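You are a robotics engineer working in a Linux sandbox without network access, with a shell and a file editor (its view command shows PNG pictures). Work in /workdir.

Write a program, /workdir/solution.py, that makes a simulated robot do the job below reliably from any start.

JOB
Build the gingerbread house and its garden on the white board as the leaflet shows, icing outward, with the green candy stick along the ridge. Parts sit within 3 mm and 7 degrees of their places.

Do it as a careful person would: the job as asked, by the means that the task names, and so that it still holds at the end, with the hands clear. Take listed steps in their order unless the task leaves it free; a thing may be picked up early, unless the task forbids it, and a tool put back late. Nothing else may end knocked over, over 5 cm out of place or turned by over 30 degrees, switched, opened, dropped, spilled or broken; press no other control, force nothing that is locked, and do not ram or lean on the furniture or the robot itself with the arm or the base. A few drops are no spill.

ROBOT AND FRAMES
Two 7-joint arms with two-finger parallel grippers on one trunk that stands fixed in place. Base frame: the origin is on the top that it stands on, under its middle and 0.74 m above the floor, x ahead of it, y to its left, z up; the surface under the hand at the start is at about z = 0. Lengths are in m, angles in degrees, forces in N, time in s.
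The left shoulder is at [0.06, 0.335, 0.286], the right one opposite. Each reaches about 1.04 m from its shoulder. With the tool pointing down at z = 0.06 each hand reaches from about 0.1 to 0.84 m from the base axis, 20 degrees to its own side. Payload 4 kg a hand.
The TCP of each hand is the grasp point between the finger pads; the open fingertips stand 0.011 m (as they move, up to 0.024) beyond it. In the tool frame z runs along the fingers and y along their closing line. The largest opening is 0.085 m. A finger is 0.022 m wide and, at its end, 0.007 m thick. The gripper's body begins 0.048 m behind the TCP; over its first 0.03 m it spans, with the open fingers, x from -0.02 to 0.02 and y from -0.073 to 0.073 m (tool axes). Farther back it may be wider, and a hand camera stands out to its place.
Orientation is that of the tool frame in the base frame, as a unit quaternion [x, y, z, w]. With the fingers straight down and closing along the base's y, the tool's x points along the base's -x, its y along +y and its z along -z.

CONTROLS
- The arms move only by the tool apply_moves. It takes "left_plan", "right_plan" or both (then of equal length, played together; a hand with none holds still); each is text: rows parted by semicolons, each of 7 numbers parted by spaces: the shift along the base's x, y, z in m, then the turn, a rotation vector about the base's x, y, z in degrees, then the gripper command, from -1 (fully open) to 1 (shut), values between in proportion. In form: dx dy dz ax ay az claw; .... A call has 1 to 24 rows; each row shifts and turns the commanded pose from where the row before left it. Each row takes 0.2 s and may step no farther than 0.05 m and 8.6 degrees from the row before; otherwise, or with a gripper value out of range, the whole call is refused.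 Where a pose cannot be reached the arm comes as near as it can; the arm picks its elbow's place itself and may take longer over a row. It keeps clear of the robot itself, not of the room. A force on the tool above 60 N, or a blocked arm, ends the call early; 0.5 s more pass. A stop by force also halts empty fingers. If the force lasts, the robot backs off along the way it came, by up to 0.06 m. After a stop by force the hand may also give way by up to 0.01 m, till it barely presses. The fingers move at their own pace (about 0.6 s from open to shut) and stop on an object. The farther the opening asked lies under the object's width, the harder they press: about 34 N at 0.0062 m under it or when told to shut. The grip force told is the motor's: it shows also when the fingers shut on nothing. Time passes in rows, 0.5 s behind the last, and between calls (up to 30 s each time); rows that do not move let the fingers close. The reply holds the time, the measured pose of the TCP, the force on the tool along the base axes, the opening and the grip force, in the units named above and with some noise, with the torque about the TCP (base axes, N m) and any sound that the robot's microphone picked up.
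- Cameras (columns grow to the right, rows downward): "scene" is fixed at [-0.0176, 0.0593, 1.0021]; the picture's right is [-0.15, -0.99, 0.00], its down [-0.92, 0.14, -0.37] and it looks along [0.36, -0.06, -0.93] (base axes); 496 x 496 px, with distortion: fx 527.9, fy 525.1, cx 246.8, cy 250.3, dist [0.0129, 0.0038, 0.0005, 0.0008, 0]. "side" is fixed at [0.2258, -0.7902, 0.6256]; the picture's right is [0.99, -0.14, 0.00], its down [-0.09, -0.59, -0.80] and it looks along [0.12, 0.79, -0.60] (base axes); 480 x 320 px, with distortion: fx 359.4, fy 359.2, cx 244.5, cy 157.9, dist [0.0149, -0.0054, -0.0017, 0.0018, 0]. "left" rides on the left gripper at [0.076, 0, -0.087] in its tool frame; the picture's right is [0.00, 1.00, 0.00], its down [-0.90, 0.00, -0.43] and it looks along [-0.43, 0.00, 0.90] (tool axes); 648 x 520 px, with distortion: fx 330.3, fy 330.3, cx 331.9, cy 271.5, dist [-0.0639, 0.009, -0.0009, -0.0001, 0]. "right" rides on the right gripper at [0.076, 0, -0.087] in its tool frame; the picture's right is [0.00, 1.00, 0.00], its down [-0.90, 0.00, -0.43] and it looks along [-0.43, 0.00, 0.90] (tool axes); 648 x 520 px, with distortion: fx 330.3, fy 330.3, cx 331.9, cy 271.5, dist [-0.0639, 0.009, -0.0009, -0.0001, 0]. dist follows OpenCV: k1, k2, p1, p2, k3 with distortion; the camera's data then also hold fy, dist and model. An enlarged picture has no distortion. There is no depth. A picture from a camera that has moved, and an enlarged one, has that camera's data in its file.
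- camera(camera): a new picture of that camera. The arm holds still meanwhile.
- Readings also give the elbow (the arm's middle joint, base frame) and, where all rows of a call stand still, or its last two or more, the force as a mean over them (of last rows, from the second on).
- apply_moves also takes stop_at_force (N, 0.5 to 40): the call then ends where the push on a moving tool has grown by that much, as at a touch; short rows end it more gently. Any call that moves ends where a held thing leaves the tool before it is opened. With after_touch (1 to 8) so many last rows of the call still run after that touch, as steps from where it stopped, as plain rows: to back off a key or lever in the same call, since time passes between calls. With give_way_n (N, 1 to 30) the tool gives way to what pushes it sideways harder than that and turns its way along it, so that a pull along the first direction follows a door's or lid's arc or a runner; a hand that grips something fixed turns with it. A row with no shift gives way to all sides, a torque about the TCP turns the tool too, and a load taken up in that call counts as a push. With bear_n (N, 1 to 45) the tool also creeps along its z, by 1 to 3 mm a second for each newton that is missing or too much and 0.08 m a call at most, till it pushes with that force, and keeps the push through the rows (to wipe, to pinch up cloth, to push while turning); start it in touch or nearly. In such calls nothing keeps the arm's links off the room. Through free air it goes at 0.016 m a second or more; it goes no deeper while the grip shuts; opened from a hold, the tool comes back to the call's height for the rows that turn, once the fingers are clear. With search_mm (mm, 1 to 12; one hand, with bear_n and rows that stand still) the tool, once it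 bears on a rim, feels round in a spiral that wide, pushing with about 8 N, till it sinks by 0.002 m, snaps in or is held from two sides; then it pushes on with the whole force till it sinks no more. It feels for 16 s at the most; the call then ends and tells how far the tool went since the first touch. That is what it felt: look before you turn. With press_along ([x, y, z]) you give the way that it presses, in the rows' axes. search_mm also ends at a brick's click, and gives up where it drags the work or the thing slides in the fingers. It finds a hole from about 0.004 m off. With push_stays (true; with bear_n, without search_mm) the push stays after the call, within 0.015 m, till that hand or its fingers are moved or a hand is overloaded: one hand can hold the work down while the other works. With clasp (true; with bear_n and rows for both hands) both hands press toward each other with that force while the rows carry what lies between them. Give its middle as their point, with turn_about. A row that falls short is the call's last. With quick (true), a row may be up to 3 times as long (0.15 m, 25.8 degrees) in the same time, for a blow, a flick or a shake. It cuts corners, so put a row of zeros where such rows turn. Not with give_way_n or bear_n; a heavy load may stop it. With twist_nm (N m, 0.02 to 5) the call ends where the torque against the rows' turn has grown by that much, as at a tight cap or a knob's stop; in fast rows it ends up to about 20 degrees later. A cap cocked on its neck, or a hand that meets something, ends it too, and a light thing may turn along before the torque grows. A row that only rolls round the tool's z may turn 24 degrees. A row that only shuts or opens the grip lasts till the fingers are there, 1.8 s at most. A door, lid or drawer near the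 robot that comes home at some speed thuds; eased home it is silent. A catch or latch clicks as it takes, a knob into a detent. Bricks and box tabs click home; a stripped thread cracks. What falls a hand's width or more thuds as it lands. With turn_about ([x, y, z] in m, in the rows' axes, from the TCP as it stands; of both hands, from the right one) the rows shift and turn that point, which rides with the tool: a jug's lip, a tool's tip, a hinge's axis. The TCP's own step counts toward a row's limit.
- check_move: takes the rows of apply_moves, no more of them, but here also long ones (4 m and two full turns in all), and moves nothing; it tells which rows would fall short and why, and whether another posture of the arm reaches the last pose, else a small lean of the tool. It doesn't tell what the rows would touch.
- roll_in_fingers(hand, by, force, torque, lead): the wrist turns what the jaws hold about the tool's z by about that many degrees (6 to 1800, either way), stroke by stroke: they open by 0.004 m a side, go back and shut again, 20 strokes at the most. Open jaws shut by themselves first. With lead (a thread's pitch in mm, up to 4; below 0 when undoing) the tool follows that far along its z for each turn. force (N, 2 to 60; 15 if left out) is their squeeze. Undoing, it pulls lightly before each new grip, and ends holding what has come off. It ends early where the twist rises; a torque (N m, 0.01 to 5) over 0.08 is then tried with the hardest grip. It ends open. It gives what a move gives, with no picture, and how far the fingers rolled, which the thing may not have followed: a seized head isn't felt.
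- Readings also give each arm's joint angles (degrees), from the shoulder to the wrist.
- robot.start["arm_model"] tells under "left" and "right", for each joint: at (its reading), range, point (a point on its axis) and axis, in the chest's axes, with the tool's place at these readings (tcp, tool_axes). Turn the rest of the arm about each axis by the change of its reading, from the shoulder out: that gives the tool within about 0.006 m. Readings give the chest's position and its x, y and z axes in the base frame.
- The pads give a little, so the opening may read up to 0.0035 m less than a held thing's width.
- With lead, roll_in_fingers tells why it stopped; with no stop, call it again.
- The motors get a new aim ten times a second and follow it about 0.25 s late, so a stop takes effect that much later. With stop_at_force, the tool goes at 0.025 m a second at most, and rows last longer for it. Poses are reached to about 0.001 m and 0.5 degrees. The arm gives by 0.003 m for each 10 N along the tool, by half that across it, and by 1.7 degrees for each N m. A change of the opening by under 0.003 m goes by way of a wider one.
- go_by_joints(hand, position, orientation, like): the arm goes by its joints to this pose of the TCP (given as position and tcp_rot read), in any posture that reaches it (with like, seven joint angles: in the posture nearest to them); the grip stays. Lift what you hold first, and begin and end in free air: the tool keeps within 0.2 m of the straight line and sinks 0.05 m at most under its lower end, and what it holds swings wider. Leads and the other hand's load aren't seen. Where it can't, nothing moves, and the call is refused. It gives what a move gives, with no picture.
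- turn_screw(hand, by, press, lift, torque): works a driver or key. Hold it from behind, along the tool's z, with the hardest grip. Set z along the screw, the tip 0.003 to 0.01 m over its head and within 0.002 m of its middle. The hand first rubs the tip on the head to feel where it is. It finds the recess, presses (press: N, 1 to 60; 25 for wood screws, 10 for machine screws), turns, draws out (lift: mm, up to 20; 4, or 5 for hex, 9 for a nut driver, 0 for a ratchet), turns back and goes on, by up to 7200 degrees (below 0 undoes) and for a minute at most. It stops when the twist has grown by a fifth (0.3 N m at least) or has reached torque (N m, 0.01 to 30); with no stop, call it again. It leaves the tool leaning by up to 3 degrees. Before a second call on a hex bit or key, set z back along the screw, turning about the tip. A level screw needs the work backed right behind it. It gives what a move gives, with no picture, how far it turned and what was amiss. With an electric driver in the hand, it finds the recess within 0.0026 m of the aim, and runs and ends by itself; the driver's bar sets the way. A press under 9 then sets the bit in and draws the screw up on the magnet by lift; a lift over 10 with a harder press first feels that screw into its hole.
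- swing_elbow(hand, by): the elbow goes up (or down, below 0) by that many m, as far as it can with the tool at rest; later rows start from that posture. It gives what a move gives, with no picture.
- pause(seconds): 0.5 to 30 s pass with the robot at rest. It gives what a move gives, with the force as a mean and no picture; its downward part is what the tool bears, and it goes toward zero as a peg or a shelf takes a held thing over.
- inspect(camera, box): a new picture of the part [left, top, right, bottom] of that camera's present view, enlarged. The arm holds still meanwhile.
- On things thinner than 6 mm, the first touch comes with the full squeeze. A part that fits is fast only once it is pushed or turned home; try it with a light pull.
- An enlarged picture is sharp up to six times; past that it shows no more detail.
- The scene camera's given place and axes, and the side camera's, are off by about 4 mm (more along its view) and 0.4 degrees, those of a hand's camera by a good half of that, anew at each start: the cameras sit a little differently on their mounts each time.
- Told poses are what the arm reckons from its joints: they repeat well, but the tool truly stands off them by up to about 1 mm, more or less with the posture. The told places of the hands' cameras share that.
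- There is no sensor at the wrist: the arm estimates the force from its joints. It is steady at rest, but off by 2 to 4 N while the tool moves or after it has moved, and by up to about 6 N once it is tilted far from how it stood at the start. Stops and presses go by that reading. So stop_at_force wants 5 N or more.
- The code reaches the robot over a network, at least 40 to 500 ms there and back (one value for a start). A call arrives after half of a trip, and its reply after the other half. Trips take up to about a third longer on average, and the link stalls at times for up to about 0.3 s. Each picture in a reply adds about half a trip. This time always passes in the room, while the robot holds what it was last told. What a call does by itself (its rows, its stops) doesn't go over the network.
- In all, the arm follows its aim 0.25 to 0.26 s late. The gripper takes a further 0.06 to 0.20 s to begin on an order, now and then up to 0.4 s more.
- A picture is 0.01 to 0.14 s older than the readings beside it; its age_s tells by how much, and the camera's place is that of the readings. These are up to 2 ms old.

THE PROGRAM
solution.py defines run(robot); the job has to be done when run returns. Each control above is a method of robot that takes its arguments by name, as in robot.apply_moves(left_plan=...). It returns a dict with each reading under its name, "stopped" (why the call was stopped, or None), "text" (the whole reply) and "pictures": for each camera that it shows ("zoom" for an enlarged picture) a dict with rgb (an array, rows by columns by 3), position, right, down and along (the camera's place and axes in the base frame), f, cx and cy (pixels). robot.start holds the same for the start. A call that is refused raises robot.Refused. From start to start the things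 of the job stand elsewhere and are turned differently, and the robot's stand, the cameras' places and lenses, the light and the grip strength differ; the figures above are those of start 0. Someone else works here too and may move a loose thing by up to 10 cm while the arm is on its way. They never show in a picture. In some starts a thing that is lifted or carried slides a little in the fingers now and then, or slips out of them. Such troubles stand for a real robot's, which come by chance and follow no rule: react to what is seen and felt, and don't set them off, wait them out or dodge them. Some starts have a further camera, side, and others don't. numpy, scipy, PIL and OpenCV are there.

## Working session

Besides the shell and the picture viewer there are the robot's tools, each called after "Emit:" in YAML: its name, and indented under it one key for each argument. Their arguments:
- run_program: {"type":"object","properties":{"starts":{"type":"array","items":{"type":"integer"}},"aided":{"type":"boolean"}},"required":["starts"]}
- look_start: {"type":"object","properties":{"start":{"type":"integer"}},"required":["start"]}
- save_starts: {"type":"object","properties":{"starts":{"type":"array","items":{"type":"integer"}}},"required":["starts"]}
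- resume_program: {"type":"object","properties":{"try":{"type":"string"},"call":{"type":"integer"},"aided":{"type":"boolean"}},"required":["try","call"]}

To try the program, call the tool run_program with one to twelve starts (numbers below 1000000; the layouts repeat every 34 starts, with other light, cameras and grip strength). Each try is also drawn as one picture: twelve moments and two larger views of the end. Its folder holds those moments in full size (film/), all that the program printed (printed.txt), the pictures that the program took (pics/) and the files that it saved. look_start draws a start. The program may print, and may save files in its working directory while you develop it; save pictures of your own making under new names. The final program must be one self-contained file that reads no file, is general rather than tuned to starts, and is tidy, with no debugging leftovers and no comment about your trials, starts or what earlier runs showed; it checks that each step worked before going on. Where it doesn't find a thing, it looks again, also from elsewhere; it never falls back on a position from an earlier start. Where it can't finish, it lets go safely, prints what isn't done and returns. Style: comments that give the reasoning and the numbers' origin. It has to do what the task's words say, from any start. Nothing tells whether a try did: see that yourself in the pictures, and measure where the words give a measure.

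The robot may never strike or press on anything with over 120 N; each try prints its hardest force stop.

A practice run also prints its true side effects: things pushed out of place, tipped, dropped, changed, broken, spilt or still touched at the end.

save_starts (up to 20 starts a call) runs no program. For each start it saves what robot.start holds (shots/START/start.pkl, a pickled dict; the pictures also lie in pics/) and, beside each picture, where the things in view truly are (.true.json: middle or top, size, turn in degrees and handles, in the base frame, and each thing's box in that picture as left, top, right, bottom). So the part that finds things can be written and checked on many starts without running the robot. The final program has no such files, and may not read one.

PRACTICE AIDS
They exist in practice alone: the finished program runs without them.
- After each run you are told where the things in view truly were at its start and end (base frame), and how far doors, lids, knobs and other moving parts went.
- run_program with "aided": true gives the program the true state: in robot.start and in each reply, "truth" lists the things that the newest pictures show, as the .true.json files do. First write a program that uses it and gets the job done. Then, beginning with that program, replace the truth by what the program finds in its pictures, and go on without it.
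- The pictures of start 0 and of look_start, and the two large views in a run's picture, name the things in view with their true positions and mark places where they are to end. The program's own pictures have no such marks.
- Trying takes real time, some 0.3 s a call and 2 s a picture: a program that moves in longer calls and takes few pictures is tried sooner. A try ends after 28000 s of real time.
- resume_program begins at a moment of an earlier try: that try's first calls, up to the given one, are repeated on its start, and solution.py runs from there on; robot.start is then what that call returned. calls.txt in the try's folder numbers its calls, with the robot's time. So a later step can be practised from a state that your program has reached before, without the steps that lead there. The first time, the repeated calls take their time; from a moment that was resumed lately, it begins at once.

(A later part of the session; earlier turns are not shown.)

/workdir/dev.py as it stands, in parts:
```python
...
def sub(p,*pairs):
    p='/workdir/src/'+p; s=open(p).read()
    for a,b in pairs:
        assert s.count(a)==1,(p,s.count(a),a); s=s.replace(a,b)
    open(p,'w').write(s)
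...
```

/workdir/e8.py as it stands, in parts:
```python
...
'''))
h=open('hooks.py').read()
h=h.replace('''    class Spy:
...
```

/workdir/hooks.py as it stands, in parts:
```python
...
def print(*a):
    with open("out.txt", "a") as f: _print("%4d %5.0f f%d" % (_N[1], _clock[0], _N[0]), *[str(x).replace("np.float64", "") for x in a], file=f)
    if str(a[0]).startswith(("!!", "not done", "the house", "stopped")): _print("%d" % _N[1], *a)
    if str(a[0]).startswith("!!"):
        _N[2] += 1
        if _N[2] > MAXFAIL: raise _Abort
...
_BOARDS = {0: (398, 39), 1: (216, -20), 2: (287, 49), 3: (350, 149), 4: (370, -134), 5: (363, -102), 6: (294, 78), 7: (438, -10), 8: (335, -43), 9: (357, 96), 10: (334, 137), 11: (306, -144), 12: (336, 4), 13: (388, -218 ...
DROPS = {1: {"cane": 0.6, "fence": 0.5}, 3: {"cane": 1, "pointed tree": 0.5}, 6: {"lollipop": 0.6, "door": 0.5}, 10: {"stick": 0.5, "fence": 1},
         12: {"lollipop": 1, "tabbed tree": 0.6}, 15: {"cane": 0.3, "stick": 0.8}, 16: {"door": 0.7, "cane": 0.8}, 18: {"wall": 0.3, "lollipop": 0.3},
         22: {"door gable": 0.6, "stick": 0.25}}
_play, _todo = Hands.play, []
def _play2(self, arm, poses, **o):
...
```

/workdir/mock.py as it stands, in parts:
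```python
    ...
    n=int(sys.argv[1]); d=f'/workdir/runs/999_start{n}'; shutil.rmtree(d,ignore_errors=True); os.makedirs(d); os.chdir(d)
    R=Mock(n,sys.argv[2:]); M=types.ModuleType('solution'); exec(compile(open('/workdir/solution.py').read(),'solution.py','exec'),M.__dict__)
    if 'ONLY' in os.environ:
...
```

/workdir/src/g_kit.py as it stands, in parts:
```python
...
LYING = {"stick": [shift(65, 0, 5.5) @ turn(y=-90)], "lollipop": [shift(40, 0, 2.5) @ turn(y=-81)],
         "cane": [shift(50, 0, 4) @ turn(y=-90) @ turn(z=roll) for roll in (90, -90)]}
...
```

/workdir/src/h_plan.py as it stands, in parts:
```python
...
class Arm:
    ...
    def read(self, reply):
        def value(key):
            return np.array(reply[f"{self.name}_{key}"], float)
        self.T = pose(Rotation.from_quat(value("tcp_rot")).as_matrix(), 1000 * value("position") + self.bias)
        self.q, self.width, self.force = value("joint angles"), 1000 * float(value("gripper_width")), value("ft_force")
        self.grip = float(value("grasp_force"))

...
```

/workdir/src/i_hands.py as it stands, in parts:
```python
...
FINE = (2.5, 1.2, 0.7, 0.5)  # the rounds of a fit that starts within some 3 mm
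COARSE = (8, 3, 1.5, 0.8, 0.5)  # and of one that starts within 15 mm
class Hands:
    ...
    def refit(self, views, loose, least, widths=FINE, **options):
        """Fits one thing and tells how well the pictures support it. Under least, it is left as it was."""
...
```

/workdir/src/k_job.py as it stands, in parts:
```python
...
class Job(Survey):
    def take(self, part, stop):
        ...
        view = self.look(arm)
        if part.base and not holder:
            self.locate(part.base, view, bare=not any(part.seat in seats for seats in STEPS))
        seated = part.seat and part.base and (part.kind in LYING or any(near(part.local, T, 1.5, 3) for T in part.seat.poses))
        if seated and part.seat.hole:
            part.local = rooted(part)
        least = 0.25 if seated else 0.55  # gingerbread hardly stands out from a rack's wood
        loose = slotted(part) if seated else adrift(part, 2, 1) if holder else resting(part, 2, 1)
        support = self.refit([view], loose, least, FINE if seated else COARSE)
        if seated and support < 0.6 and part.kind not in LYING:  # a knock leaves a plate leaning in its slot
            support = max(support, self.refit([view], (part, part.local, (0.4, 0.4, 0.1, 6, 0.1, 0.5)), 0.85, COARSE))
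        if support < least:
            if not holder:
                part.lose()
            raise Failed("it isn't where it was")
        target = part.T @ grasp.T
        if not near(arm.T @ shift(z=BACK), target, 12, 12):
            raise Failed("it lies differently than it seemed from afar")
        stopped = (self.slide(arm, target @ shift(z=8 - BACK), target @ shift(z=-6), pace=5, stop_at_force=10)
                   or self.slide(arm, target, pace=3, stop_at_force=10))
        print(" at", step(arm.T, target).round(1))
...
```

```bash
cd /workdir && export OMP_NUM_THREADS=1 && python - <<'P'
from dev import sub
sub('src/k_job.py',("""        support = self.refit([view], loose, least, FINE if seated else COARSE)
        if seated and support < 0.6 and part.kind not in LYING:  # a knock leaves a plate leaning in its slot
            support = max(support, self.refit([view], (part, part.local, (0.4, 0.4, 0.1, 6, 0.1, 0.5)), 0.85, COARSE))
        if support < least:
""","""        if self.refit([view], loose, least, FINE if seated else COARSE) < least:
"""))
s=open('hooks.py').read()
a=s.index('DROPS = {1:'); b=s.index('_play, _todo')
s=s[:a]+'DROPS = {}\n'+s[b:]
open('hooks.py','w').write(s)
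P
cat mk.sh; grep -n "print(" src/*.py | cut -c1-170; cat o1.txt | tail -14
```

```text
#!/bin/bash
# mk.sh start ONLY events...
s=$1; o=$2; shift 2
echo "== $s $o $*: $(ONLY="$o" timeout 560 python mock.py $s "$@" 2>&1 | grep -v '^$' | tail -8 | cut -c1-170 | tr '\n' '|')"
grep "made out\|strays\|plan \|measured" runs/999_start$s/out.txt | cut -c1-210 | tail -${TAIL:-7}
src/i_hands.py:87:            print(" grip", round(width, 1), round(asked, 1), round(arm.width, 1), arm.grip)
src/i_hands.py:92:                print(" paused", round(arm.width, 1), arm.grip)
src/i_hands.py:188:                print(trouble)
src/i_hands.py:226:        print("  refit", thing.kind, round(share, 2), round(length), step(before, thing.local).round(1))
src/j_survey.py:108:                print(trouble)
src/j_survey.py:122:                    print("found", thing.kind, round(best[thing][0], 2), thing.T[:2, 3].round(), round(yaw_of(thing.T)))
src/j_survey.py:138:            print("examine", base.kind, [round(m, 2) for m, _ in tries])
src/j_survey.py:164:            print("calibrated", arm.name, fit.x[-6:].round(2), np.round([fit.of[board][0], fit.of[rack][0]], 2))
src/j_survey.py:170:        print("scene", fit.x[-6:].round(1), [round(fit.of[t][0], 2) for t in room.things.values()], fit.x[[0, 1, 6, 7, 12, 13, 18, 19]].round(1))
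src/j_survey.py:186:            print("over", thing.kind, round(staying, 2), round(support, 2), np.round(apart(old, thing.T)))
src/j_survey.py:235:            print("lollipop", head.round(), ridge.max().round(2), part.T[:3, 2].round(2), fit.x.round(1), np.round(fit.of[part], 2))
src/j_survey.py:281:        print(" tries", part.kind, np.round([s for s, _ in tries], 2))
src/j_survey.py:311:        print(" made out", part.kind, round(support, 2), T[:3, 3].round(), T[2, :3].round(2))
src/j_survey.py:344:            print(" strays", [(round(m, 1), p.round()) for m, p in rated])
src/j_survey.py:352:                        print(f"looking for the {part.kind}: {trouble}")
src/k_job.py:50:        print(" at", step(arm.T, target).round(1))
src/k_job.py:92:        print(" slide", round(support, 2), round(length), step(np.eye(4), inv(before) @ found).round(1))
src/k_job.py:110:        print(" held", round(support, 2), round(length), round(distance, 1), round(angle, 1), part.slid)
src/k_job.py:119:        print("  rocked", round(support, 2), step(np.eye(4), inv(held) @ found).round(1))
src/k_job.py:151:        print(" crossed", step(before, part.local).round(1))
src/k_job.py:164:            print("  fingers", np.round(fingers, 2))
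src/k_job.py:171:                print(" measured", step(before @ shift(*part.shape.middle), part.local @ shift(*part.shape.middle)).round(1))
src/k_job.py:194:                print("  early stop", height)
src/k_job.py:199:        print("  line", np.round(aside, 1), miss.round(1))
src/k_job.py:211:                print("  hook", round(error, 1), round(angle, 1))
src/k_job.py:231:        print(" in", round(short, 1), step(arm.T, self.aim(part, stop)).round(1))
src/k_job.py:238:            print("  gap", round(short, 1))
src/k_job.py:313:            print(" verify", len(views), error.round(1))
src/k_job.py:364:                print("plan", seat.name, round(cost, 1), [(s.task, s.arm.name, s.seat and s.seat.name) for s in stops][1:],
src/k_job.py:379:                print(f"!! {seat.name}: {trouble}")
src/k_job.py:402:            print("review", [(p.kind[:6], round(fit.of[p][0], 2), round(fit.of[p][1])) for p in parts])
src/k_job.py:422:                    print(f"putting the {part.kind} down: {trouble}")
src/k_job.py:441:                print(f"checking the house: {trouble}")
src/k_job.py:453:                print(f"clearing the {arm.name} hand: {trouble}")
src/k_job.py:462:        print(f"stopped: {trouble}")
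src/k_job.py:465:    print("not done: " + ", ".join(left) if left else "the house and its garden are built")
8: [door 5.4 lLx0,lLx15 g1] [right can 2.1 lRx8 g4] [lollipop 6.5 lLy105h,lRy60h g6] 22s
9: [left cane 2.0 lRx22 g5] [right can 2.6 lLx8 g4] 55s
10: [right can 2.4 lLx8 g4] 16s
11: [door 6.7 lLy15,lLx15 g1] 16s
12: [door 5.0 lLy0,lLx15 g1] 14s
13: [door 7.3 lRy30,lRx15 g1] 24s
14: [door 4.8 lRy45,lLx30 g3] [right can 2.7 lRx8 g4] 22s
15: [door 5.4 lLy0,lLx15 g1] [right can 2.5 lRx8 g4] 12s
16: [right can 2.5 lRy0,lRx15 g5] 16s
17: [door 6.8 lLy15,lLx15 g1] [right can 2.7 lRx8 g4] 14s
18: [door 9.1 lRx45,lRx30 g3] [left fenc 2.9 lLy0 g1] 24s
19: [door 5.4 lLy45,lLx30 g3] [right can 3.2 lRx8 g4] 18s
20: [door 6.9 lLx15,lRx15 g1B] [right can 2.3 lRx22 g5] 12s
21: [door 4.9 lLy30,lRx15 g1] 10sTraceback (most recent call last):
  File "<stdin>", line 2, in <module>
  File "/workdir/dev.py", line 46, in sub
    p='/workdir/src/'+p; s=open(p).read()
                           ~~~~^^^
FileNotFoundError: [Errno 2] No such file or directory: '/workdir/src/src/k_job.py'
```

```bash
cd /workdir && export OMP_NUM_THREADS=1 && cp -r src bak/src_12 && python - <<'P'
from dev import sub
import re
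sub('k_job.py',("""        support = self.refit([view], loose, least, FINE if seated else COARSE)
        if seated and support < 0.6 and part.kind not in LYING:  # a knock leaves a plate leaning in its slot
            support = max(support, self.refit([view], (part, part.local, (0.4, 0.4, 0.1, 6, 0.1, 0.5)), 0.85, COARSE))
        if support < least:
""","""        if self.refit([view], loose, least, FINE if seated else COARSE) < least:
"""))
s=open('hooks.py').read()
a=s.index('DROPS = {1:'); b=s.index('_play, _todo')
s=s[:a]+'DROPS = {}\n'+s[b:]
open('hooks.py','w').write(s)
keep=('print(trouble)','print(f"looking','print(f"!!','print(f"putting','print(f"checking','print(f"clearing','print(f"stopped','print("not done')
for f in ('i_hands','j_survey','k_job'):
    p=f'src/{f}.py'; out=[]; cont=False
    for l in open(p).read().split('\n'):
        if cont: l+='  #D'; cont=False
        elif l.strip().startswith('print(') and not l.strip().startswith(keep):
            cont=l.rstrip().endswith(','); l+='  #D'
        out.append(l)
    open(p,'w').write('\n'.join(out))
P
cat > build.sh <<'E'
#!/bin/bash
cd /workdir
python - "$@" <<'P'
import glob,sys
s='\n\n'.join(open(f).read() for f in sorted(glob.glob('src/*.py')))
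if 'final' not in sys.argv: s+=open('hooks.py').read()
else: s='\n'.join(l for l in s.split('\n') if not l.endswith('#D')).replace('print(f"!! ','print(f"')
open('solution.py','w').write(s); compile(s,'s','exec'); print(len(s.splitlines()),'lines')
P
E
grep -c "#D" src/*.py; ./build.sh; (./mk.sh 3 "left cane,right cane,lollipop" twist:c:12 ) 
```

```text
src/a_math.py:0
src/b_shapes.py:0
src/c_kin.py:0
src/d_vision.py:0
src/e_room.py:0
src/f_search.py:0
src/g_kit.py:0
src/h_plan.py:0
src/i_hands.py:3
src/j_survey.py:9
src/k_job.py:16
2775 lines
== 3 left cane,right cane,lollipop twist:c:12: 138 the house and its garden are built|mock 3 clock 253 bad []|
  30    65 f11 plan left cane 1.3 [('leave', 'left', 'left cane')] 8 [ 0.  0. -1.] [10.  0. 61.]
  62   119 f27 plan right cane 0.4 [('leave', 'left', 'right cane')] 8 [ 0.  0. -1.] [10.  0. 61.]
  91   157 f43 plan lollipop 2.5 [('leave', 'right', 'lollipop')] 26 [-0.97  0.   -0.26] [-5.  0. 66.]
 107   187 f50  measured [-0.2  0.   0.9 -0.4  0.2  0.1]
 107   187 f50 plan lollipop 0.7 [('leave', 'right', 'lollipop')] 24.365102354449927 [-0.97 -0.01 -0.26] [-4. -0. 66.]
```

```bash
cd /workdir && export OMP_NUM_THREADS=1 && ./mk.sh 12 "" 2>&1 | cut -c1-200 | head -3; tail -14 o1.txt; ./build.sh; tail -c 400 solution.py
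```

```text
== 12  : mock: collision right -6.7 at 423|398 the house and its garden are built|mock 12 clock 675 bad []|
 273   466 f107 plan left fence 1.2 [('leave', 'left', 'left fence')] 6.6 [-0.26  0.   -0.97] [12.  0. 17.]
 291   489 f116 plan right fence 1.3 [('leave', 'left', 'right fence')] 6.6 [ 0.26  0.   -0.97] [-12.   0.  17.]
10: [right can 2.4 lLx8 g4] 16s
11: [door 6.7 lLy15,lLx15 g1] 16s
12: [door 5.0 lLy0,lLx15 g1] 14s
13: [door 7.3 lRy30,lRx15 g1] 24s
14: [door 4.8 lRy45,lLx30 g3] [right can 2.7 lRx8 g4] 22s
15: [door 5.4 lLy0,lLx15 g1] [right can 2.5 lRx8 g4] 12s
16: [right can 2.5 lRy0,lRx15 g5] 16s
17: [door 6.8 lLy15,lLx15 g1] [right can 2.7 lRx8 g4] 14s
18: [door 9.1 lRx45,lRx30 g3] [left fenc 2.9 lLy0 g1] 24s
19: [door 5.4 lLy45,lLx30 g3] [right can 3.2 lRx8 g4] 18s
20: [door 6.9 lLx15,lRx15 g1B] [right can 2.3 lRx22 g5] 12s
21: [door 4.9 lLy30,lRx15 g1] 10s
22: [door 6.1 lLy15,lRx30 g3] 11s
23: [door 4.6 lRy45,lRx30 g3] 11s
2775 lines
ne, self.scene_error, _N[:2] = _load(RESUME)
        Job.__init__, Job.survey = init, AFTER or (lambda self: None)
    try:
        _run(robot)
    except _Abort:
        _print("ABORT")
    except Exception:
        import traceback
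        print(traceback.format_exc()); _print("CRASH", traceback.format_exc()[-300:])
    print("real", round(_time.time() - t0), "cpu", round(_time.process_time()))
```

Emit:
run_program:
  starts: [377,380,386,389,390,392,396,397,398,399,403,405]

```text
start 377: the program ran to its end; ended at 677 s after 384 calls; force stops 0; side effects: none; picture: runs/040_start377/film.png
truly, at the start (base frame, m): slotted house board middle [0.35, 0.149, 0.01], turned -16.0 degrees; gingerbread side wall middle [0.261, 0.397, 0.047], turned -92.0 degrees; gingerbread door gable middle [0.352, 0.393, 0.064], turned -92.0 degrees; gingerbread roof middle [0.444, 0.389, 0.056], turned -92.0 degrees; gingerbread fence middle [0.209, -0.118, 0.034], turned -100.0 degrees; candy cane middle [0.227, -0.197, 0.044], turned -10.0 degrees; gingerbread side wall middle [0.306, 0.395, 0.047], turned -92.0 degrees; gingerbread window gable middle [0.398, 0.391, 0.064], turned -92.0 degrees; gingerbread roof middle [0.49, 0.387, 0.056], turned -92.0 degrees; gingerbread fence middle [0.254, -0.126, 0.034], turned -100.0 degrees; candy cane middle [0.286, -0.208, 0.044], turned -10.0 degrees; gingerbread door piece middle [0.163, -0.111, 0.04], turned -100.0 degrees; tabbed tree half middle [0.299, -0.134, 0.048], turned -100.0 degrees; pointed tree half middle [0.345, -0.142, 0.051], turned -100.0 degrees; lollipop middle [0.072, 0.131, 0.008], turned 62.0 degrees; candy stick middle [0.333, -0.216, 0.069], turned -10.0 degrees
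truly, at the end (base frame, m): slotted house board middle [0.35, 0.149, 0.01], turned -16.0 degrees; gingerbread side wall middle [0.295, 0.191, 0.045], turned -107.0 degrees; gingerbread door gable middle [0.321, 0.136, 0.073], turned -17.0 degrees; gingerbread roof middle [0.3, 0.19, 0.096], turned -107.0 degrees; gingerbread fence middle [0.355, 0.062, 0.032], turned 164.0 degrees; candy cane middle [0.351, 0.088, 0.046], turned -17.0 degrees; gingerbread side wall middle [0.372, 0.168, 0.045], turned 73.0 degrees; gingerbread window gable middle [0.346, 0.223, 0.073], turned 163.0 degrees; gingerbread roof middle [0.367, 0.169, 0.096], turned 73.0 degrees; gingerbread fence middle [0.251, 0.092, 0.032], turned -16.0 degrees; candy cane middle [0.269, 0.112, 0.046], turned 163.0 degrees; gingerbread door piece middle [0.318, 0.127, 0.038], turned -16.0 degrees; tabbed tree half middle [0.442, 0.159, 0.046], turned -16.0 degrees; pointed tree half middle [0.441, 0.159, 0.06], turned -106.0 degrees; lollipop middle [0.425, 0.064, 0.046], turned 173.0 degrees; candy stick middle [0.333, 0.178, 0.132], turned 164.0 degrees
384 the house and its garden are built

start 380: the program ran to its end; ended at 878 s after 472 calls; force stops 0; side effects: none; picture: runs/040_start380/film.png
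truly, at the start (base frame, m): slotted house board middle [0.294, 0.078, 0.01], turned -173.0 degrees; gingerbread side wall middle [0.234, 0.306, 0.047], turned -83.0 degrees; gingerbread door gable middle [0.326, 0.317, 0.064], turned -83.0 degrees; gingerbread roof middle [0.417, 0.327, 0.056], turned -83.0 degrees; gingerbread fence middle [0.255, -0.207, 0.034], turned -98.0 degrees; candy cane middle [0.276, -0.285, 0.044], turned -8.0 degrees; gingerbread side wall middle [0.28, 0.311, 0.047], turned -83.0 degrees; gingerbread window gable middle [0.371, 0.322, 0.064], turned -83.0 degrees; gingerbread roof middle [0.463, 0.333, 0.056], turned -83.0 degrees; gingerbread fence middle [0.3, -0.213, 0.034], turned -98.0 degrees; candy cane middle [0.335, -0.293, 0.044], turned -8.0 degrees; gingerbread door piece middle [0.209, -0.201, 0.04], turned -98.0 degrees; tabbed tree half middle [0.346, -0.219, 0.048], turned -98.0 degrees; pointed tree half middle [0.391, -0.225, 0.051], turned -98.0 degrees; lollipop middle [0.136, -0.079, 0.008], turned 85.0 degrees; candy stick middle [0.382, -0.3, 0.069], turned -8.0 degrees
truly, at the end (base frame, m): slotted house board middle [0.294, 0.078, 0.01], turned -173.0 degrees; gingerbread side wall middle [0.282, 0.051, 0.045], turned -83.0 degrees; gingerbread door gable middle [0.316, 0.1, 0.073], turned -173.0 degrees; gingerbread roof middle [0.356, 0.061, 0.096], turned 97.0 degrees; gingerbread fence middle [0.363, 0.169, 0.032], turned -173.0 degrees; candy cane middle [0.269, 0.133, 0.046], turned -173.0 degrees; gingerbread side wall middle [0.361, 0.061, 0.045], turned 97.0 degrees; gingerbread window gable middle [0.327, 0.011, 0.073], turned 7.0 degrees; gingerbread roof middle [0.287, 0.051, 0.096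], turned -83.0 degrees; gingerbread fence middle [0.256, 0.156, 0.032], turned 7.0 degrees; candy cane middle [0.355, 0.143, 0.046], turned 7.0 degrees; gingerbread door piece middle [0.315, 0.11, 0.038], turned -173.0 degrees; tabbed tree half middle [0.214, 0.033, 0.046], turned -173.0 degrees; pointed tree half middle [0.213, 0.033, 0.06], turned -83.0 degrees; lollipop middle [0.192, 0.126, 0.046], turned 164.0 degrees; candy stick middle [0.321, 0.055, 0.132], turned -173.0 degrees
192 !! tabbed tree half: it has slid in the fingers
472 the house and its garden are built

start 386: the program ran to its end; ended at 797 s after 427 calls; force stops 0; side effects: none; picture: runs/040_start386/film.png
truly, at the start (base frame, m): slotted house board middle [0.336, 0.004, 0.01], turned -12.0 degrees; gingerbread side wall middle [0.193, 0.345, 0.047], turned -118.0 degrees; gingerbread door gable middle [0.274, 0.302, 0.064], turned -118.0 degrees; gingerbread roof middle [0.355, 0.259, 0.056], turned -118.0 degrees; gingerbread fence middle [0.272, -0.208, 0.034], turned -88.0 degrees; candy cane middle [0.307, -0.281, 0.044], turned 3.0 degrees; gingerbread side wall middle [0.233, 0.324, 0.047], turned -118.0 degrees; gingerbread window gable middle [0.314, 0.28, 0.064], turned -118.0 degrees; gingerbread roof middle [0.396, 0.237, 0.056], turned -118.0 degrees; gingerbread fence middle [0.318, -0.206, 0.034], turned -88.0 degrees; candy cane middle [0.367, -0.279, 0.044], turned 2.0 degrees; gingerbread door piece middle [0.226, -0.21, 0.04], turned -88.0 degrees; tabbed tree half middle [0.364, -0.204, 0.048], turned -88.0 degrees; pointed tree half middle [0.41, -0.202, 0.051], turned -88.0 degrees; lollipop middle [0.084, 0.106, 0.008], turned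 -121.0 degrees; candy stick middle [0.414, -0.277, 0.069], turned 2.0 degrees
truly, at the end (base frame, m): slotted house board middle [0.336, 0.004, 0.01], turned -12.0 degrees; gingerbread side wall middle [0.356, 0.025, 0.045], turned 78.0 degrees; gingerbread door gable middle [0.307, -0.01, 0.073], turned -12.0 degrees; gingerbread roof middle [0.351, 0.027, 0.096], turned 78.0 degrees; gingerbread fence middle [0.242, -0.06, 0.032], turned 168.0 degrees; candy cane middle [0.257, -0.039, 0.046], turned 169.0 degrees; gingerbread side wall middle [0.278, 0.042, 0.045], turned -102.0 degrees; gingerbread window gable middle [0.326, 0.078, 0.073], turned 168.0 degrees; gingerbread roof middle [0.283, 0.04, 0.096], turned -102.0 degrees; gingerbread fence middle [0.347, -0.083, 0.032], turned 168.0 degrees; candy cane middle [0.341, -0.057, 0.046], turned -13.0 degrees; gingerbread door piece middle [0.305, -0.02, 0.038], turned -12.0 degrees; tabbed tree half middle [0.426, 0.02, 0.046], turned -12.0 degrees; pointed tree half middle [0.425, 0.019, 0.06], turned -102.0 degrees; lollipop middle [0.416, -0.077, 0.046], turned -179.0 degrees; candy stick middle [0.317, 0.032, 0.132], turned -12.0 degrees
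427 the house and its garden are built

start 389: the program ran to its end; ended at 942 s after 510 calls; force stops 0; side effects: none; picture: runs/040_start389/film.png
truly, at the start (base frame, m): slotted house board middle [0.289, 0.004, 0.01], turned -54.0 degrees; gingerbread side wall middle [0.203, 0.266, 0.047], turned -85.0 degrees; gingerbread door gable middle [0.295, 0.273, 0.064], turned -85.0 degrees; gingerbread roof middle [0.387, 0.281, 0.056], turned -85.0 degrees; gingerbread fence middle [0.269, -0.266, 0.034], turned -79.0 degrees; candy cane middle [0.315, -0.333, 0.044], turned 11.0 degrees; gingerbread side wall middle [0.249, 0.269, 0.047], turned -85.0 degrees; gingerbread window gable middle [0.341, 0.277, 0.064], turned -85.0 degrees; gingerbread roof middle [0.432, 0.284, 0.056], turned -85.0 degrees; gingerbread fence middle [0.315, -0.257, 0.034], turned -79.0 degrees; candy cane middle [0.373, -0.322, 0.044], turned 11.0 degrees; gingerbread door piece middle [0.224, -0.275, 0.04], turned -79.0 degrees; tabbed tree half middle [0.36, -0.248, 0.048], turned -79.0 degrees; pointed tree half middle [0.405, -0.239, 0.051], turned -79.0 degrees; lollipop middle [0.09, -0.229, 0.008], turned 135.0 degrees; candy stick middle [0.42, -0.313, 0.069], turned 11.0 degrees
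truly, at the end (base frame, m): slotted house board middle [0.289, 0.004, 0.01], turned -54.0 degrees; gingerbread side wall middle [0.271, 0.071, 0.045], turned -144.0 degrees; gingerbread door gable middle [0.258, 0.012, 0.073], turned -54.0 degrees; gingerbread roof middle [0.273, 0.067, 0.096], turned -144.0 degrees; gingerbread fence middle [0.24, -0.069, 0.032], turned 126.0 degrees; candy cane middle [0.202, 0.024, 0.046], turned 127.0 degrees; gingerbread side wall middle [0.318, 0.007, 0.045], turned 36.0 degrees; gingerbread window gable middle [0.33, 0.066, 0.073], turned 126.0 degrees; gingerbread roof middle [0.315, 0.011, 0.096], turned 36.0 degrees; gingerbread fence middle [0.176, 0.019, 0.032], turned -54.0 degrees; candy cane middle [0.252, -0.045, 0.046], turned -54.0 degrees; gingerbread door piece middle [0.251, 0.006, 0.038], turned -54.0 degrees; tabbed tree half middle [0.367, -0.045, 0.046], turned -54.0 degrees; pointed tree half middle [0.367, -0.045, 0.06], turned -143.0 degrees; lollipop middle [0.295, -0.11, 0.046], turned -68.0 degrees; candy stick middle [0.293, 0.038, 0.132], turned 126.0 degrees
142 !! door: it slipped out of the fingers
251 !! tabbed tree half: it has slid in the fingers
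486 !! lollipop: it slipped out of the fingers
510 the house and its garden are built

start 390: the program ran to its end; ended at 1020 s after 456 calls; force stops 0; side effects: none; picture: runs/040_start390/film.png
truly, at the start (base frame, m): slotted house board middle [0.263, -0.116, 0.01], turned 180.0 degrees; gingerbread side wall middle [0.422, -0.367, 0.047], turned 84.0 degrees; gingerbread door gable middle [0.33, -0.357, 0.064], turned 84.0 degrees; gingerbread roof middle [0.239, -0.347, 0.056], turned 84.0 degrees; gingerbread fence middle [0.226, 0.136, 0.034], turned 90.0 degrees; candy cane middle [0.195, 0.21, 0.044], turned -180.0 degrees; gingerbread side wall middle [0.376, -0.362, 0.047], turned 84.0 degrees; gingerbread window gable middle [0.284, -0.352, 0.064], turned 84.0 degrees; gingerbread roof middle [0.193, -0.342, 0.056], turned 84.0 degrees; gingerbread fence middle [0.18, 0.135, 0.034], turned 90.0 degrees; candy cane middle [0.135, 0.21, 0.044], turned -180.0 degrees; gingerbread door piece middle [0.272, 0.136, 0.04], turned 90.0 degrees; tabbed tree half middle [0.134, 0.135, 0.048], turned 90.0 degrees; pointed tree half middle [0.088, 0.135, 0.051], turned 90.0 degrees; lollipop middle [0.109, 0.04, 0.009], turned 105.0 degrees; candy stick middle [0.087, 0.21, 0.069], turned -180.0 degrees
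truly, at the end (base frame, m): slotted house board middle [0.263, -0.116, 0.01], turned 180.0 degrees; gingerbread side wall middle [0.328, -0.142, 0.045], turned 90.0 degrees; gingerbread door gable middle [0.289, -0.096, 0.073], turned -180.0 degrees; gingerbread roof middle [0.254, -0.142, 0.096], turned -90.0 degrees; gingerbread fence middle [0.341, -0.035, 0.032], turned 0.0 degrees; candy cane middle [0.245, -0.057, 0.046], turned 178.0 degrees; gingerbread side wall middle [0.248, -0.141, 0.045], turned -90.0 degrees; gingerbread window gable middle [0.289, -0.186, 0.073], turned 0.0 degrees; gingerbread roof middle [0.323, -0.141, 0.096], turned 90.0 degrees; gingerbread fence middle [0.234, -0.034, 0.032], turned 0.0 degrees; candy cane middle [0.331, -0.058, 0.046], turned -1.0 degrees; gingerbread door piece middle [0.288, -0.087, 0.038], turned 180.0 degrees; tabbed tree half middle [0.178, -0.151, 0.046], turned -180.0 degrees; pointed tree half middle [0.178, -0.151, 0.06], turned -90.0 degrees; lollipop middle [0.169, -0.057, 0.046], turned -58.0 degrees; candy stick middle [0.289, -0.143, 0.132], turned -180.0 degrees
203 !! left roof: the left arm fell short
456 the house and its garden are built

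start 392: the program ran to its end; ended at 760 s after 434 calls; force stops 0; side effects: none; picture: runs/040_start392/film.png
truly, at the start (base frame, m): slotted house board middle [0.226, -0.107, 0.01], turned 46.0 degrees; gingerbread side wall middle [0.113, 0.175, 0.047], turned -94.0 degrees; gingerbread door gable middle [0.205, 0.169, 0.064], turned -94.0 degrees; gingerbread roof middle [0.297, 0.162, 0.056], turned -94.0 degrees; gingerbread fence middle [0.191, -0.335, 0.034], turned -90.0 degrees; candy cane middle [0.222, -0.41, 0.044], turned 0.0 degrees; gingerbread side wall middle [0.159, 0.172, 0.047], turned -94.0 degrees; gingerbread window gable middle [0.251, 0.165, 0.064], turned -94.0 degrees; gingerbread roof middle [0.343, 0.159, 0.056], turned -94.0 degrees; gingerbread fence middle [0.237, -0.335, 0.034], turned -90.0 degrees; candy cane middle [0.282, -0.41, 0.044], turned 0.0 degrees; gingerbread door piece middle [0.145, -0.335, 0.04], turned -90.0 degrees; tabbed tree half middle [0.283, -0.335, 0.048], turned -90.0 degrees; pointed tree half middle [0.329, -0.335, 0.051], turned -90.0 degrees; lollipop middle [0.433, -0.521, 0.009], turned 37.0 degrees; candy stick middle [0.33, -0.41, 0.069], turned 0.0 degrees
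truly, at the end (base frame, m): slotted house board middle [0.226, -0.107, 0.01], turned 46.0 degrees; gingerbread side wall middle [0.162, -0.136, 0.045], turned -44.0 degrees; gingerbread door gable middle [0.222, -0.14, 0.073], turned 46.0 degrees; gingerbread roof middle [0.214, -0.083, 0.096], turned 136.0 degrees; gingerbread fence middle [0.305, -0.144, 0.032], turned -135.0 degrees; candy cane middle [0.22, -0.195, 0.046], turned -133.0 degrees; gingerbread side wall middle [0.218, -0.079, 0.045], turned 136.0 degrees; gingerbread window gable middle [0.157, -0.076, 0.073], turned -135.0 degrees; gingerbread roof middle [0.165, -0.132, 0.096], turned -44.0 degrees; gingerbread fence middle [0.229, -0.221, 0.032], turned -134.0 degrees; candy cane middle [0.28, -0.136, 0.046], turned 42.0 degrees; gingerbread door piece middle [0.229, -0.146, 0.038], turned 46.0 degrees; tabbed tree half middle [0.26, -0.022, 0.046], turned -134.0 degrees; pointed tree half middle [0.259, -0.022, 0.06], turned 136.0 degrees; lollipop middle [0.335, -0.082, 0.046], turned 165.0 degrees; candy stick middle [0.19, -0.108, 0.132], turned -134.0 degrees
96 !! window gable: it has slid in the fingers
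434 the house and its garden are built

start 396: the program ran to its end; ended at 981 s after 490 calls; force stops 0; side effects: none; picture: runs/040_start396/film.png
truly, at the start (base frame, m): slotted house board middle [0.305, -0.075, 0.01], turned -172.0 degrees; gingerbread side wall middle [-0.003, 0.147, 0.047], turned -87.0 degrees; gingerbread door gable middle [0.089, 0.152, 0.064], turned -87.0 degrees; gingerbread roof middle [0.181, 0.156, 0.056], turned -87.0 degrees; gingerbread fence middle [0.219, -0.288, 0.034], turned -90.0 degrees; candy cane middle [0.251, -0.363, 0.044], turned 0.0 degrees; gingerbread side wall middle [0.043, 0.149, 0.047], turned -87.0 degrees; gingerbread window gable middle [0.135, 0.154, 0.064], turned -87.0 degrees; gingerbread roof middle [0.227, 0.159, 0.056], turned -87.0 degrees; gingerbread fence middle [0.265, -0.287, 0.034], turned -90.0 degrees; candy cane middle [0.311, -0.362, 0.044], turned 0.0 degrees; gingerbread door piece middle [0.173, -0.288, 0.04], turned -90.0 degrees; tabbed tree half middle [0.311, -0.287, 0.048], turned -90.0 degrees; pointed tree half middle [0.357, -0.287, 0.051], turned -90.0 degrees; lollipop middle [0.023, -0.154, 0.008], turned 130.0 degrees; candy stick middle [0.358, -0.362, 0.069], turned 0.0 degrees
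truly, at the end (base frame, m): slotted house board middle [0.305, -0.075, 0.01], turned -172.0 degrees; gingerbread side wall middle [0.294, -0.102, 0.045], turned -82.0 degrees; gingerbread door gable middle [0.326, -0.051, 0.073], turned -172.0 degrees; gingerbread roof middle [0.299, -0.101, 0.096], turned -81.0 degrees; gingerbread fence middle [0.264, 0.003, 0.032], turned 8.0 degrees; candy cane middle [0.364, -0.009, 0.046], turned 6.0 degrees; gingerbread side wall middle [0.373, -0.09, 0.045], turned 98.0 degrees; gingerbread window gable middle [0.34, -0.14, 0.073], turned 8.0 degrees; gingerbread roof middle [0.368, -0.091, 0.096], turned 99.0 degrees; gingerbread fence middle [0.371, 0.018, 0.032], turned -172.0 degrees; candy cane middle [0.279, -0.02, 0.046], turned -169.0 degrees; gingerbread door piece middle [0.325, -0.042, 0.038], turned -172.0 degrees; tabbed tree half middle [0.226, -0.121, 0.046], turned 9.0 degrees; pointed tree half middle [0.225, -0.122, 0.06], turned -81.0 degrees; lollipop middle [0.204, -0.027, 0.046], turned 19.0 degrees; candy stick middle [0.333, -0.095, 0.132], turned 9.0 degrees
64 !! right wall: it has slid in the fingers
80 !! right wall: it didn't go in
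305 !! candy stick: it slipped out of the fingers
490 the house and its garden are built

start 397: the program ran to its end; ended at 771 s after 424 calls; force stops 0; side effects: none; picture: runs/040_start397/film.png
truly, at the start (base frame, m): slotted house board middle [0.296, 0.039, 0.01], turned 90.0 degrees; gingerbread side wall middle [0.196, 0.283, 0.047], turned -88.0 degrees; gingerbread door gable middle [0.288, 0.286, 0.064], turned -88.0 degrees; gingerbread roof middle [0.38, 0.289, 0.056], turned -88.0 degrees; gingerbread fence middle [0.228, -0.218, 0.034], turned -92.0 degrees; candy cane middle [0.256, -0.294, 0.044], turned -2.0 degrees; gingerbread side wall middle [0.242, 0.284, 0.047], turned -88.0 degrees; gingerbread window gable middle [0.334, 0.287, 0.064], turned -88.0 degrees; gingerbread roof middle [0.426, 0.29, 0.056], turned -88.0 degrees; gingerbread fence middle [0.274, -0.22, 0.034], turned -92.0 degrees; candy cane middle [0.316, -0.297, 0.044], turned -2.0 degrees; gingerbread door piece middle [0.182, -0.216, 0.04], turned -92.0 degrees; tabbed tree half middle [0.32, -0.222, 0.048], turned -92.0 degrees; pointed tree half middle [0.366, -0.224, 0.051], turned -92.0 degrees; lollipop middle [0.119, -0.024, 0.008], turned 149.0 degrees; candy stick middle [0.364, -0.298, 0.069], turned -2.0 degrees
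truly, at the end (base frame, m): slotted house board middle [0.296, 0.039, 0.01], turned 90.0 degrees; gingerbread side wall middle [0.271, 0.055, 0.045], turned 179.0 degrees; gingerbread door gable middle [0.316, 0.015, 0.073], turned 89.0 degrees; gingerbread roof middle [0.27, -0.02, 0.096], turned 0.0 degrees; gingerbread fence middle [0.378, 0.068, 0.032], turned -90.0 degrees; candy cane middle [0.354, -0.029, 0.046], turned -89.0 degrees; gingerbread side wall middle [0.271, -0.025, 0.045], turned -1.0 degrees; gingerbread window gable middle [0.226, 0.015, 0.073], turned -91.0 degrees; gingerbread roof middle [0.271, 0.05, 0.096], turned 180.0 degrees; gingerbread fence middle [0.378, -0.04, 0.032], turned -90.0 degrees; candy cane middle [0.355, 0.057, 0.046], turned 88.0 degrees; gingerbread door piece middle [0.326, 0.014, 0.038], turned 90.0 degrees; tabbed tree half middle [0.262, 0.125, 0.046], turned 90.0 degrees; pointed tree half middle [0.262, 0.125, 0.06], turned 0.0 degrees; lollipop middle [0.357, 0.134, 0.046], turned -47.0 degrees; candy stick middle [0.271, 0.015, 0.132], turned 90.0 degrees
424 the house and its garden are built

start 398: the program ran to its end; ended at 845 s after 409 calls; force stops 0; side effects: none; picture: runs/040_start398/film.png
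truly, at the start (base frame, m): slotted house board middle [0.375, -0.239, 0.01], turned -84.0 degrees; gingerbread side wall middle [0.134, 0.051, 0.047], turned -98.0 degrees; gingerbread door gable middle [0.225, 0.038, 0.064], turned -98.0 degrees; gingerbread roof middle [0.316, 0.025, 0.056], turned -98.0 degrees; gingerbread fence middle [0.161, -0.47, 0.034], turned -86.0 degrees; candy cane middle [0.198, -0.543, 0.044], turned 4.0 degrees; gingerbread side wall middle [0.179, 0.045, 0.047], turned -98.0 degrees; gingerbread window gable middle [0.27, 0.031, 0.064], turned -98.0 degrees; gingerbread roof middle [0.361, 0.018, 0.056], turned -98.0 degrees; gingerbread fence middle [0.207, -0.467, 0.034], turned -86.0 degrees; candy cane middle [0.258, -0.538, 0.044], turned 4.0 degrees; gingerbread door piece middle [0.115, -0.474, 0.04], turned -86.0 degrees; tabbed tree half middle [0.253, -0.463, 0.048], turned -86.0 degrees; pointed tree half middle [0.299, -0.46, 0.051], turned -86.0 degrees; lollipop middle [0.452, -0.533, 0.008], turned -138.0 degrees; candy stick middle [0.306, -0.535, 0.069], turned 4.0 degrees
truly, at the end (base frame, m): slotted house board middle [0.376, -0.239, 0.01], turned -84.0 degrees; gingerbread side wall middle [0.402, -0.251, 0.045], turned 6.0 degrees; gingerbread door gable middle [0.353, -0.216, 0.073], turned -84.0 degrees; gingerbread roof middle [0.316, 0.025, 0.056], turned -98.0 degrees; gingerbread fence middle [0.161, -0.47, 0.034], turned -86.0 degrees; candy cane middle [0.198, -0.543, 0.044], turned 4.0 degrees; gingerbread side wall middle [0.393, -0.172, 0.045], turned -174.0 degrees; gingerbread window gable middle [0.442, -0.207, 0.073], turned 96.0 degrees; gingerbread roof middle [0.361, 0.018, 0.056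], turned -98.0 degrees; gingerbread fence middle [0.207, -0.467, 0.034], turned -86.0 degrees; candy cane middle [0.258, -0.538, 0.044], turned 4.0 degrees; gingerbread door piece middle [0.344, -0.217, 0.038], turned -84.0 degrees; tabbed tree half middle [0.42, -0.319, 0.046], turned -84.0 degrees; pointed tree half middle [0.102, -0.381, 0.02], turned -137.0 degrees; lollipop middle [0.452, -0.533, 0.008], turned -138.0 degrees; candy stick middle [0.306, -0.535, 0.069], turned 4.0 degrees
260 !! pointed tree half: it has slid in the fingers
269 !! pointed tree half: it has slid in the fingers
315 !! pointed tree half: it has slid in the fingers
324 !! pointed tree half: it has slid in the fingers
333 !! pointed tree half: it has shifted too far in the fingers
338 !! pointed tree half: it slipped out of the fingers
405 !! pointed tree half: no arm can take it to its place
409 not done: pointed tree half, left roof, right roof, candy stick, left fence, right fence, left cane, right cane, lollipop

start 399: the program ran to its end; ended at 885 s after 489 calls; force stops 0; side effects: none; picture: runs/040_start399/film.png
truly, at the start (base frame, m): slotted house board middle [0.211, -0.037, 0.01], turned 1.0 degrees; gingerbread side wall middle [0.183, 0.23, 0.047], turned -98.0 degrees; gingerbread door gable middle [0.274, 0.217, 0.064], turned -98.0 degrees; gingerbread roof middle [0.365, 0.204, 0.056], turned -98.0 degrees; gingerbread fence middle [0.209, -0.327, 0.034], turned -72.0 degrees; candy cane middle [0.262, -0.388, 0.044], turned 18.0 degrees; gingerbread side wall middle [0.229, 0.224, 0.047], turned -98.0 degrees; gingerbread window gable middle [0.32, 0.211, 0.064], turned -98.0 degrees; gingerbread roof middle [0.411, 0.198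, 0.056], turned -98.0 degrees; gingerbread fence middle [0.252, -0.312, 0.034], turned -72.0 degrees; candy cane middle [0.319, -0.369, 0.044], turned 18.0 degrees; gingerbread door piece middle [0.165, -0.341, 0.04], turned -72.0 degrees; tabbed tree half middle [0.296, -0.298, 0.048], turned -72.0 degrees; pointed tree half middle [0.34, -0.283, 0.051], turned -72.0 degrees; lollipop middle [0.411, -0.108, 0.008], turned 82.0 degrees; candy stick middle [0.364, -0.354, 0.069], turned 18.0 degrees
truly, at the end (base frame, m): slotted house board middle [0.211, -0.037, 0.01], turned 1.0 degrees; gingerbread side wall middle [0.146, -0.013, 0.045], turned -89.0 degrees; gingerbread door gable middle [0.186, -0.058, 0.073], turned 1.0 degrees; gingerbread roof middle [0.151, -0.013, 0.096], turned -89.0 degrees; gingerbread fence middle [0.133, -0.121, 0.032], turned 2.0 degrees; candy cane middle [0.144, -0.097, 0.046], turned -178.0 degrees; gingerbread side wall middle [0.225, -0.012, 0.045], turned 91.0 degrees; gingerbread window gable middle [0.184, 0.032, 0.073], turned -179.0 degrees; gingerbread roof middle [0.22, -0.012, 0.096], turned 91.0 degrees; gingerbread fence middle [0.241, -0.119, 0.032], turned -179.0 degrees; candy cane middle [0.23, -0.095, 0.046], turned 1.0 degrees; gingerbread door piece middle [0.186, -0.067, 0.038], turned 1.0 degrees; tabbed tree half middle [0.295, -0.001, 0.046], turned -179.0 degrees; pointed tree half middle [0.295, -0.001, 0.06], turned -89.0 degrees; lollipop middle [0.307, -0.095, 0.046], turned 180.0 degrees; candy stick middle [0.185, -0.014, 0.132], turned -179.0 degrees
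224 !! left roof: it has slid in the fingers
489 the house and its garden are built

start 403: the program ran to its end; ended at 795 s after 416 calls; force stops 0; side effects: none; picture: runs/040_start403/film.png
truly, at the start (base frame, m): slotted house board middle [0.336, -0.019, 0.01], turned 2.0 degrees; gingerbread side wall middle [0.248, 0.324, 0.047], turned -108.0 degrees; gingerbread door gable middle [0.336, 0.296, 0.064], turned -108.0 degrees; gingerbread roof middle [0.424, 0.268, 0.056], turned -108.0 degrees; gingerbread fence middle [0.271, -0.238, 0.034], turned -93.0 degrees; candy cane middle [0.299, -0.314, 0.044], turned -3.0 degrees; gingerbread side wall middle [0.292, 0.31, 0.047], turned -108.0 degrees; gingerbread window gable middle [0.38, 0.282, 0.064], turned -108.0 degrees; gingerbread roof middle [0.467, 0.254, 0.056], turned -108.0 degrees; gingerbread fence middle [0.317, -0.24, 0.034], turned -93.0 degrees; candy cane middle [0.359, -0.317, 0.044], turned -3.0 degrees; gingerbread door piece middle [0.225, -0.236, 0.04], turned -93.0 degrees; tabbed tree half middle [0.363, -0.242, 0.048], turned -93.0 degrees; pointed tree half middle [0.409, -0.244, 0.051], turned -93.0 degrees; lollipop middle [0.369, -0.164, 0.008], turned -100.0 degrees; candy stick middle [0.407, -0.319, 0.069], turned -3.0 degrees
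truly, at the end (base frame, m): slotted house board middle [0.336, -0.019, 0.01], turned 2.0 degrees; gingerbread side wall middle [0.27, 0.004, 0.045], turned -88.0 degrees; gingerbread door gable middle [0.311, -0.04, 0.073], turned 2.0 degrees; gingerbread roof middle [0.344, 0.005, 0.096], turned 92.0 degrees; gingerbread fence middle [0.26, -0.104, 0.032], turned 2.0 degrees; candy cane middle [0.27, -0.08, 0.046], turned -178.0 degrees; gingerbread side wall middle [0.35, 0.006, 0.045], turned 92.0 degrees; gingerbread window gable middle [0.308, 0.05, 0.073], turned -178.0 degrees; gingerbread roof middle [0.275, 0.004, 0.096], turned -88.0 degrees; gingerbread fence middle [0.368, -0.101, 0.032], turned -178.0 degrees; candy cane middle [0.356, -0.077, 0.046], turned 1.0 degrees; gingerbread door piece middle [0.312, -0.049, 0.038], turned 2.0 degrees; tabbed tree half middle [0.42, 0.019, 0.046], turned 2.0 degrees; pointed tree half middle [0.421, 0.019, 0.06], turned -88.0 degrees; lollipop middle [0.435, -0.075, 0.046], turned -165.0 degrees; candy stick middle [0.309, 0.005, 0.132], turned -178.0 degrees
416 the house and its garden are built

start 405: the program ran to its end; ended at 799 s after 445 calls; force stops 0; side effects: none; picture: runs/040_start405/film.png
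truly, at the start (base frame, m): slotted house board middle [0.219, 0.063, 0.01], turned -11.0 degrees; gingerbread side wall middle [0.198, 0.284, 0.047], turned -85.0 degrees; gingerbread door gable middle [0.29, 0.292, 0.064], turned -85.0 degrees; gingerbread roof middle [0.382, 0.301, 0.056], turned -85.0 degrees; gingerbread fence middle [0.265, -0.235, 0.034], turned -89.0 degrees; candy cane middle [0.298, -0.31, 0.044], turned 1.0 degrees; gingerbread side wall middle [0.244, 0.288, 0.047], turned -85.0 degrees; gingerbread window gable middle [0.336, 0.297, 0.064], turned -85.0 degrees; gingerbread roof middle [0.427, 0.305, 0.056], turned -85.0 degrees; gingerbread fence middle [0.311, -0.234, 0.034], turned -89.0 degrees; candy cane middle [0.358, -0.309, 0.044], turned 1.0 degrees; gingerbread door piece middle [0.219, -0.236, 0.04], turned -89.0 degrees; tabbed tree half middle [0.357, -0.234, 0.048], turned -89.0 degrees; pointed tree half middle [0.403, -0.233, 0.051], turned -89.0 degrees; lollipop middle [0.45, -0.128, 0.008], turned -132.0 degrees; candy stick middle [0.405, -0.308, 0.069], turned 1.0 degrees
truly, at the end (base frame, m): slotted house board middle [0.219, 0.063, 0.01], turned -11.0 degrees; gingerbread side wall middle [0.16, 0.1, 0.045], turned -101.0 degrees; gingerbread door gable middle [0.19, 0.049, 0.073], turned -11.0 degrees; gingerbread roof middle [0.165, 0.1, 0.096], turned -101.0 degrees; gingerbread fence middle [0.126, -0.002, 0.032], turned -11.0 degrees; candy cane middle [0.142, 0.019, 0.046], turned 169.0 degrees; gingerbread side wall middle [0.239, 0.085, 0.045], turned 79.0 degrees; gingerbread window gable middle [0.208, 0.137, 0.073], turned 169.0 degrees; gingerbread roof middle [0.233, 0.086, 0.096],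 turned 79.0 degrees; gingerbread fence middle [0.232, -0.023, 0.032], turned 169.0 degrees; candy cane middle [0.226, 0.003, 0.046], turned -11.0 degrees; gingerbread door piece middle [0.189, 0.039, 0.038], turned -11.0 degrees; tabbed tree half middle [0.31, 0.082, 0.046], turned 169.0 degrees; pointed tree half middle [0.31, 0.082, 0.06], turned -101.0 degrees; lollipop middle [0.3, -0.015, 0.046], turned -143.0 degrees; candy stick middle [0.199, 0.094, 0.132], turned -11.0 degrees
257 !! right roof: it has slid in the fingers
407 !! lollipop: it has shifted too far in the fingers
445 the house and its garden are built
```

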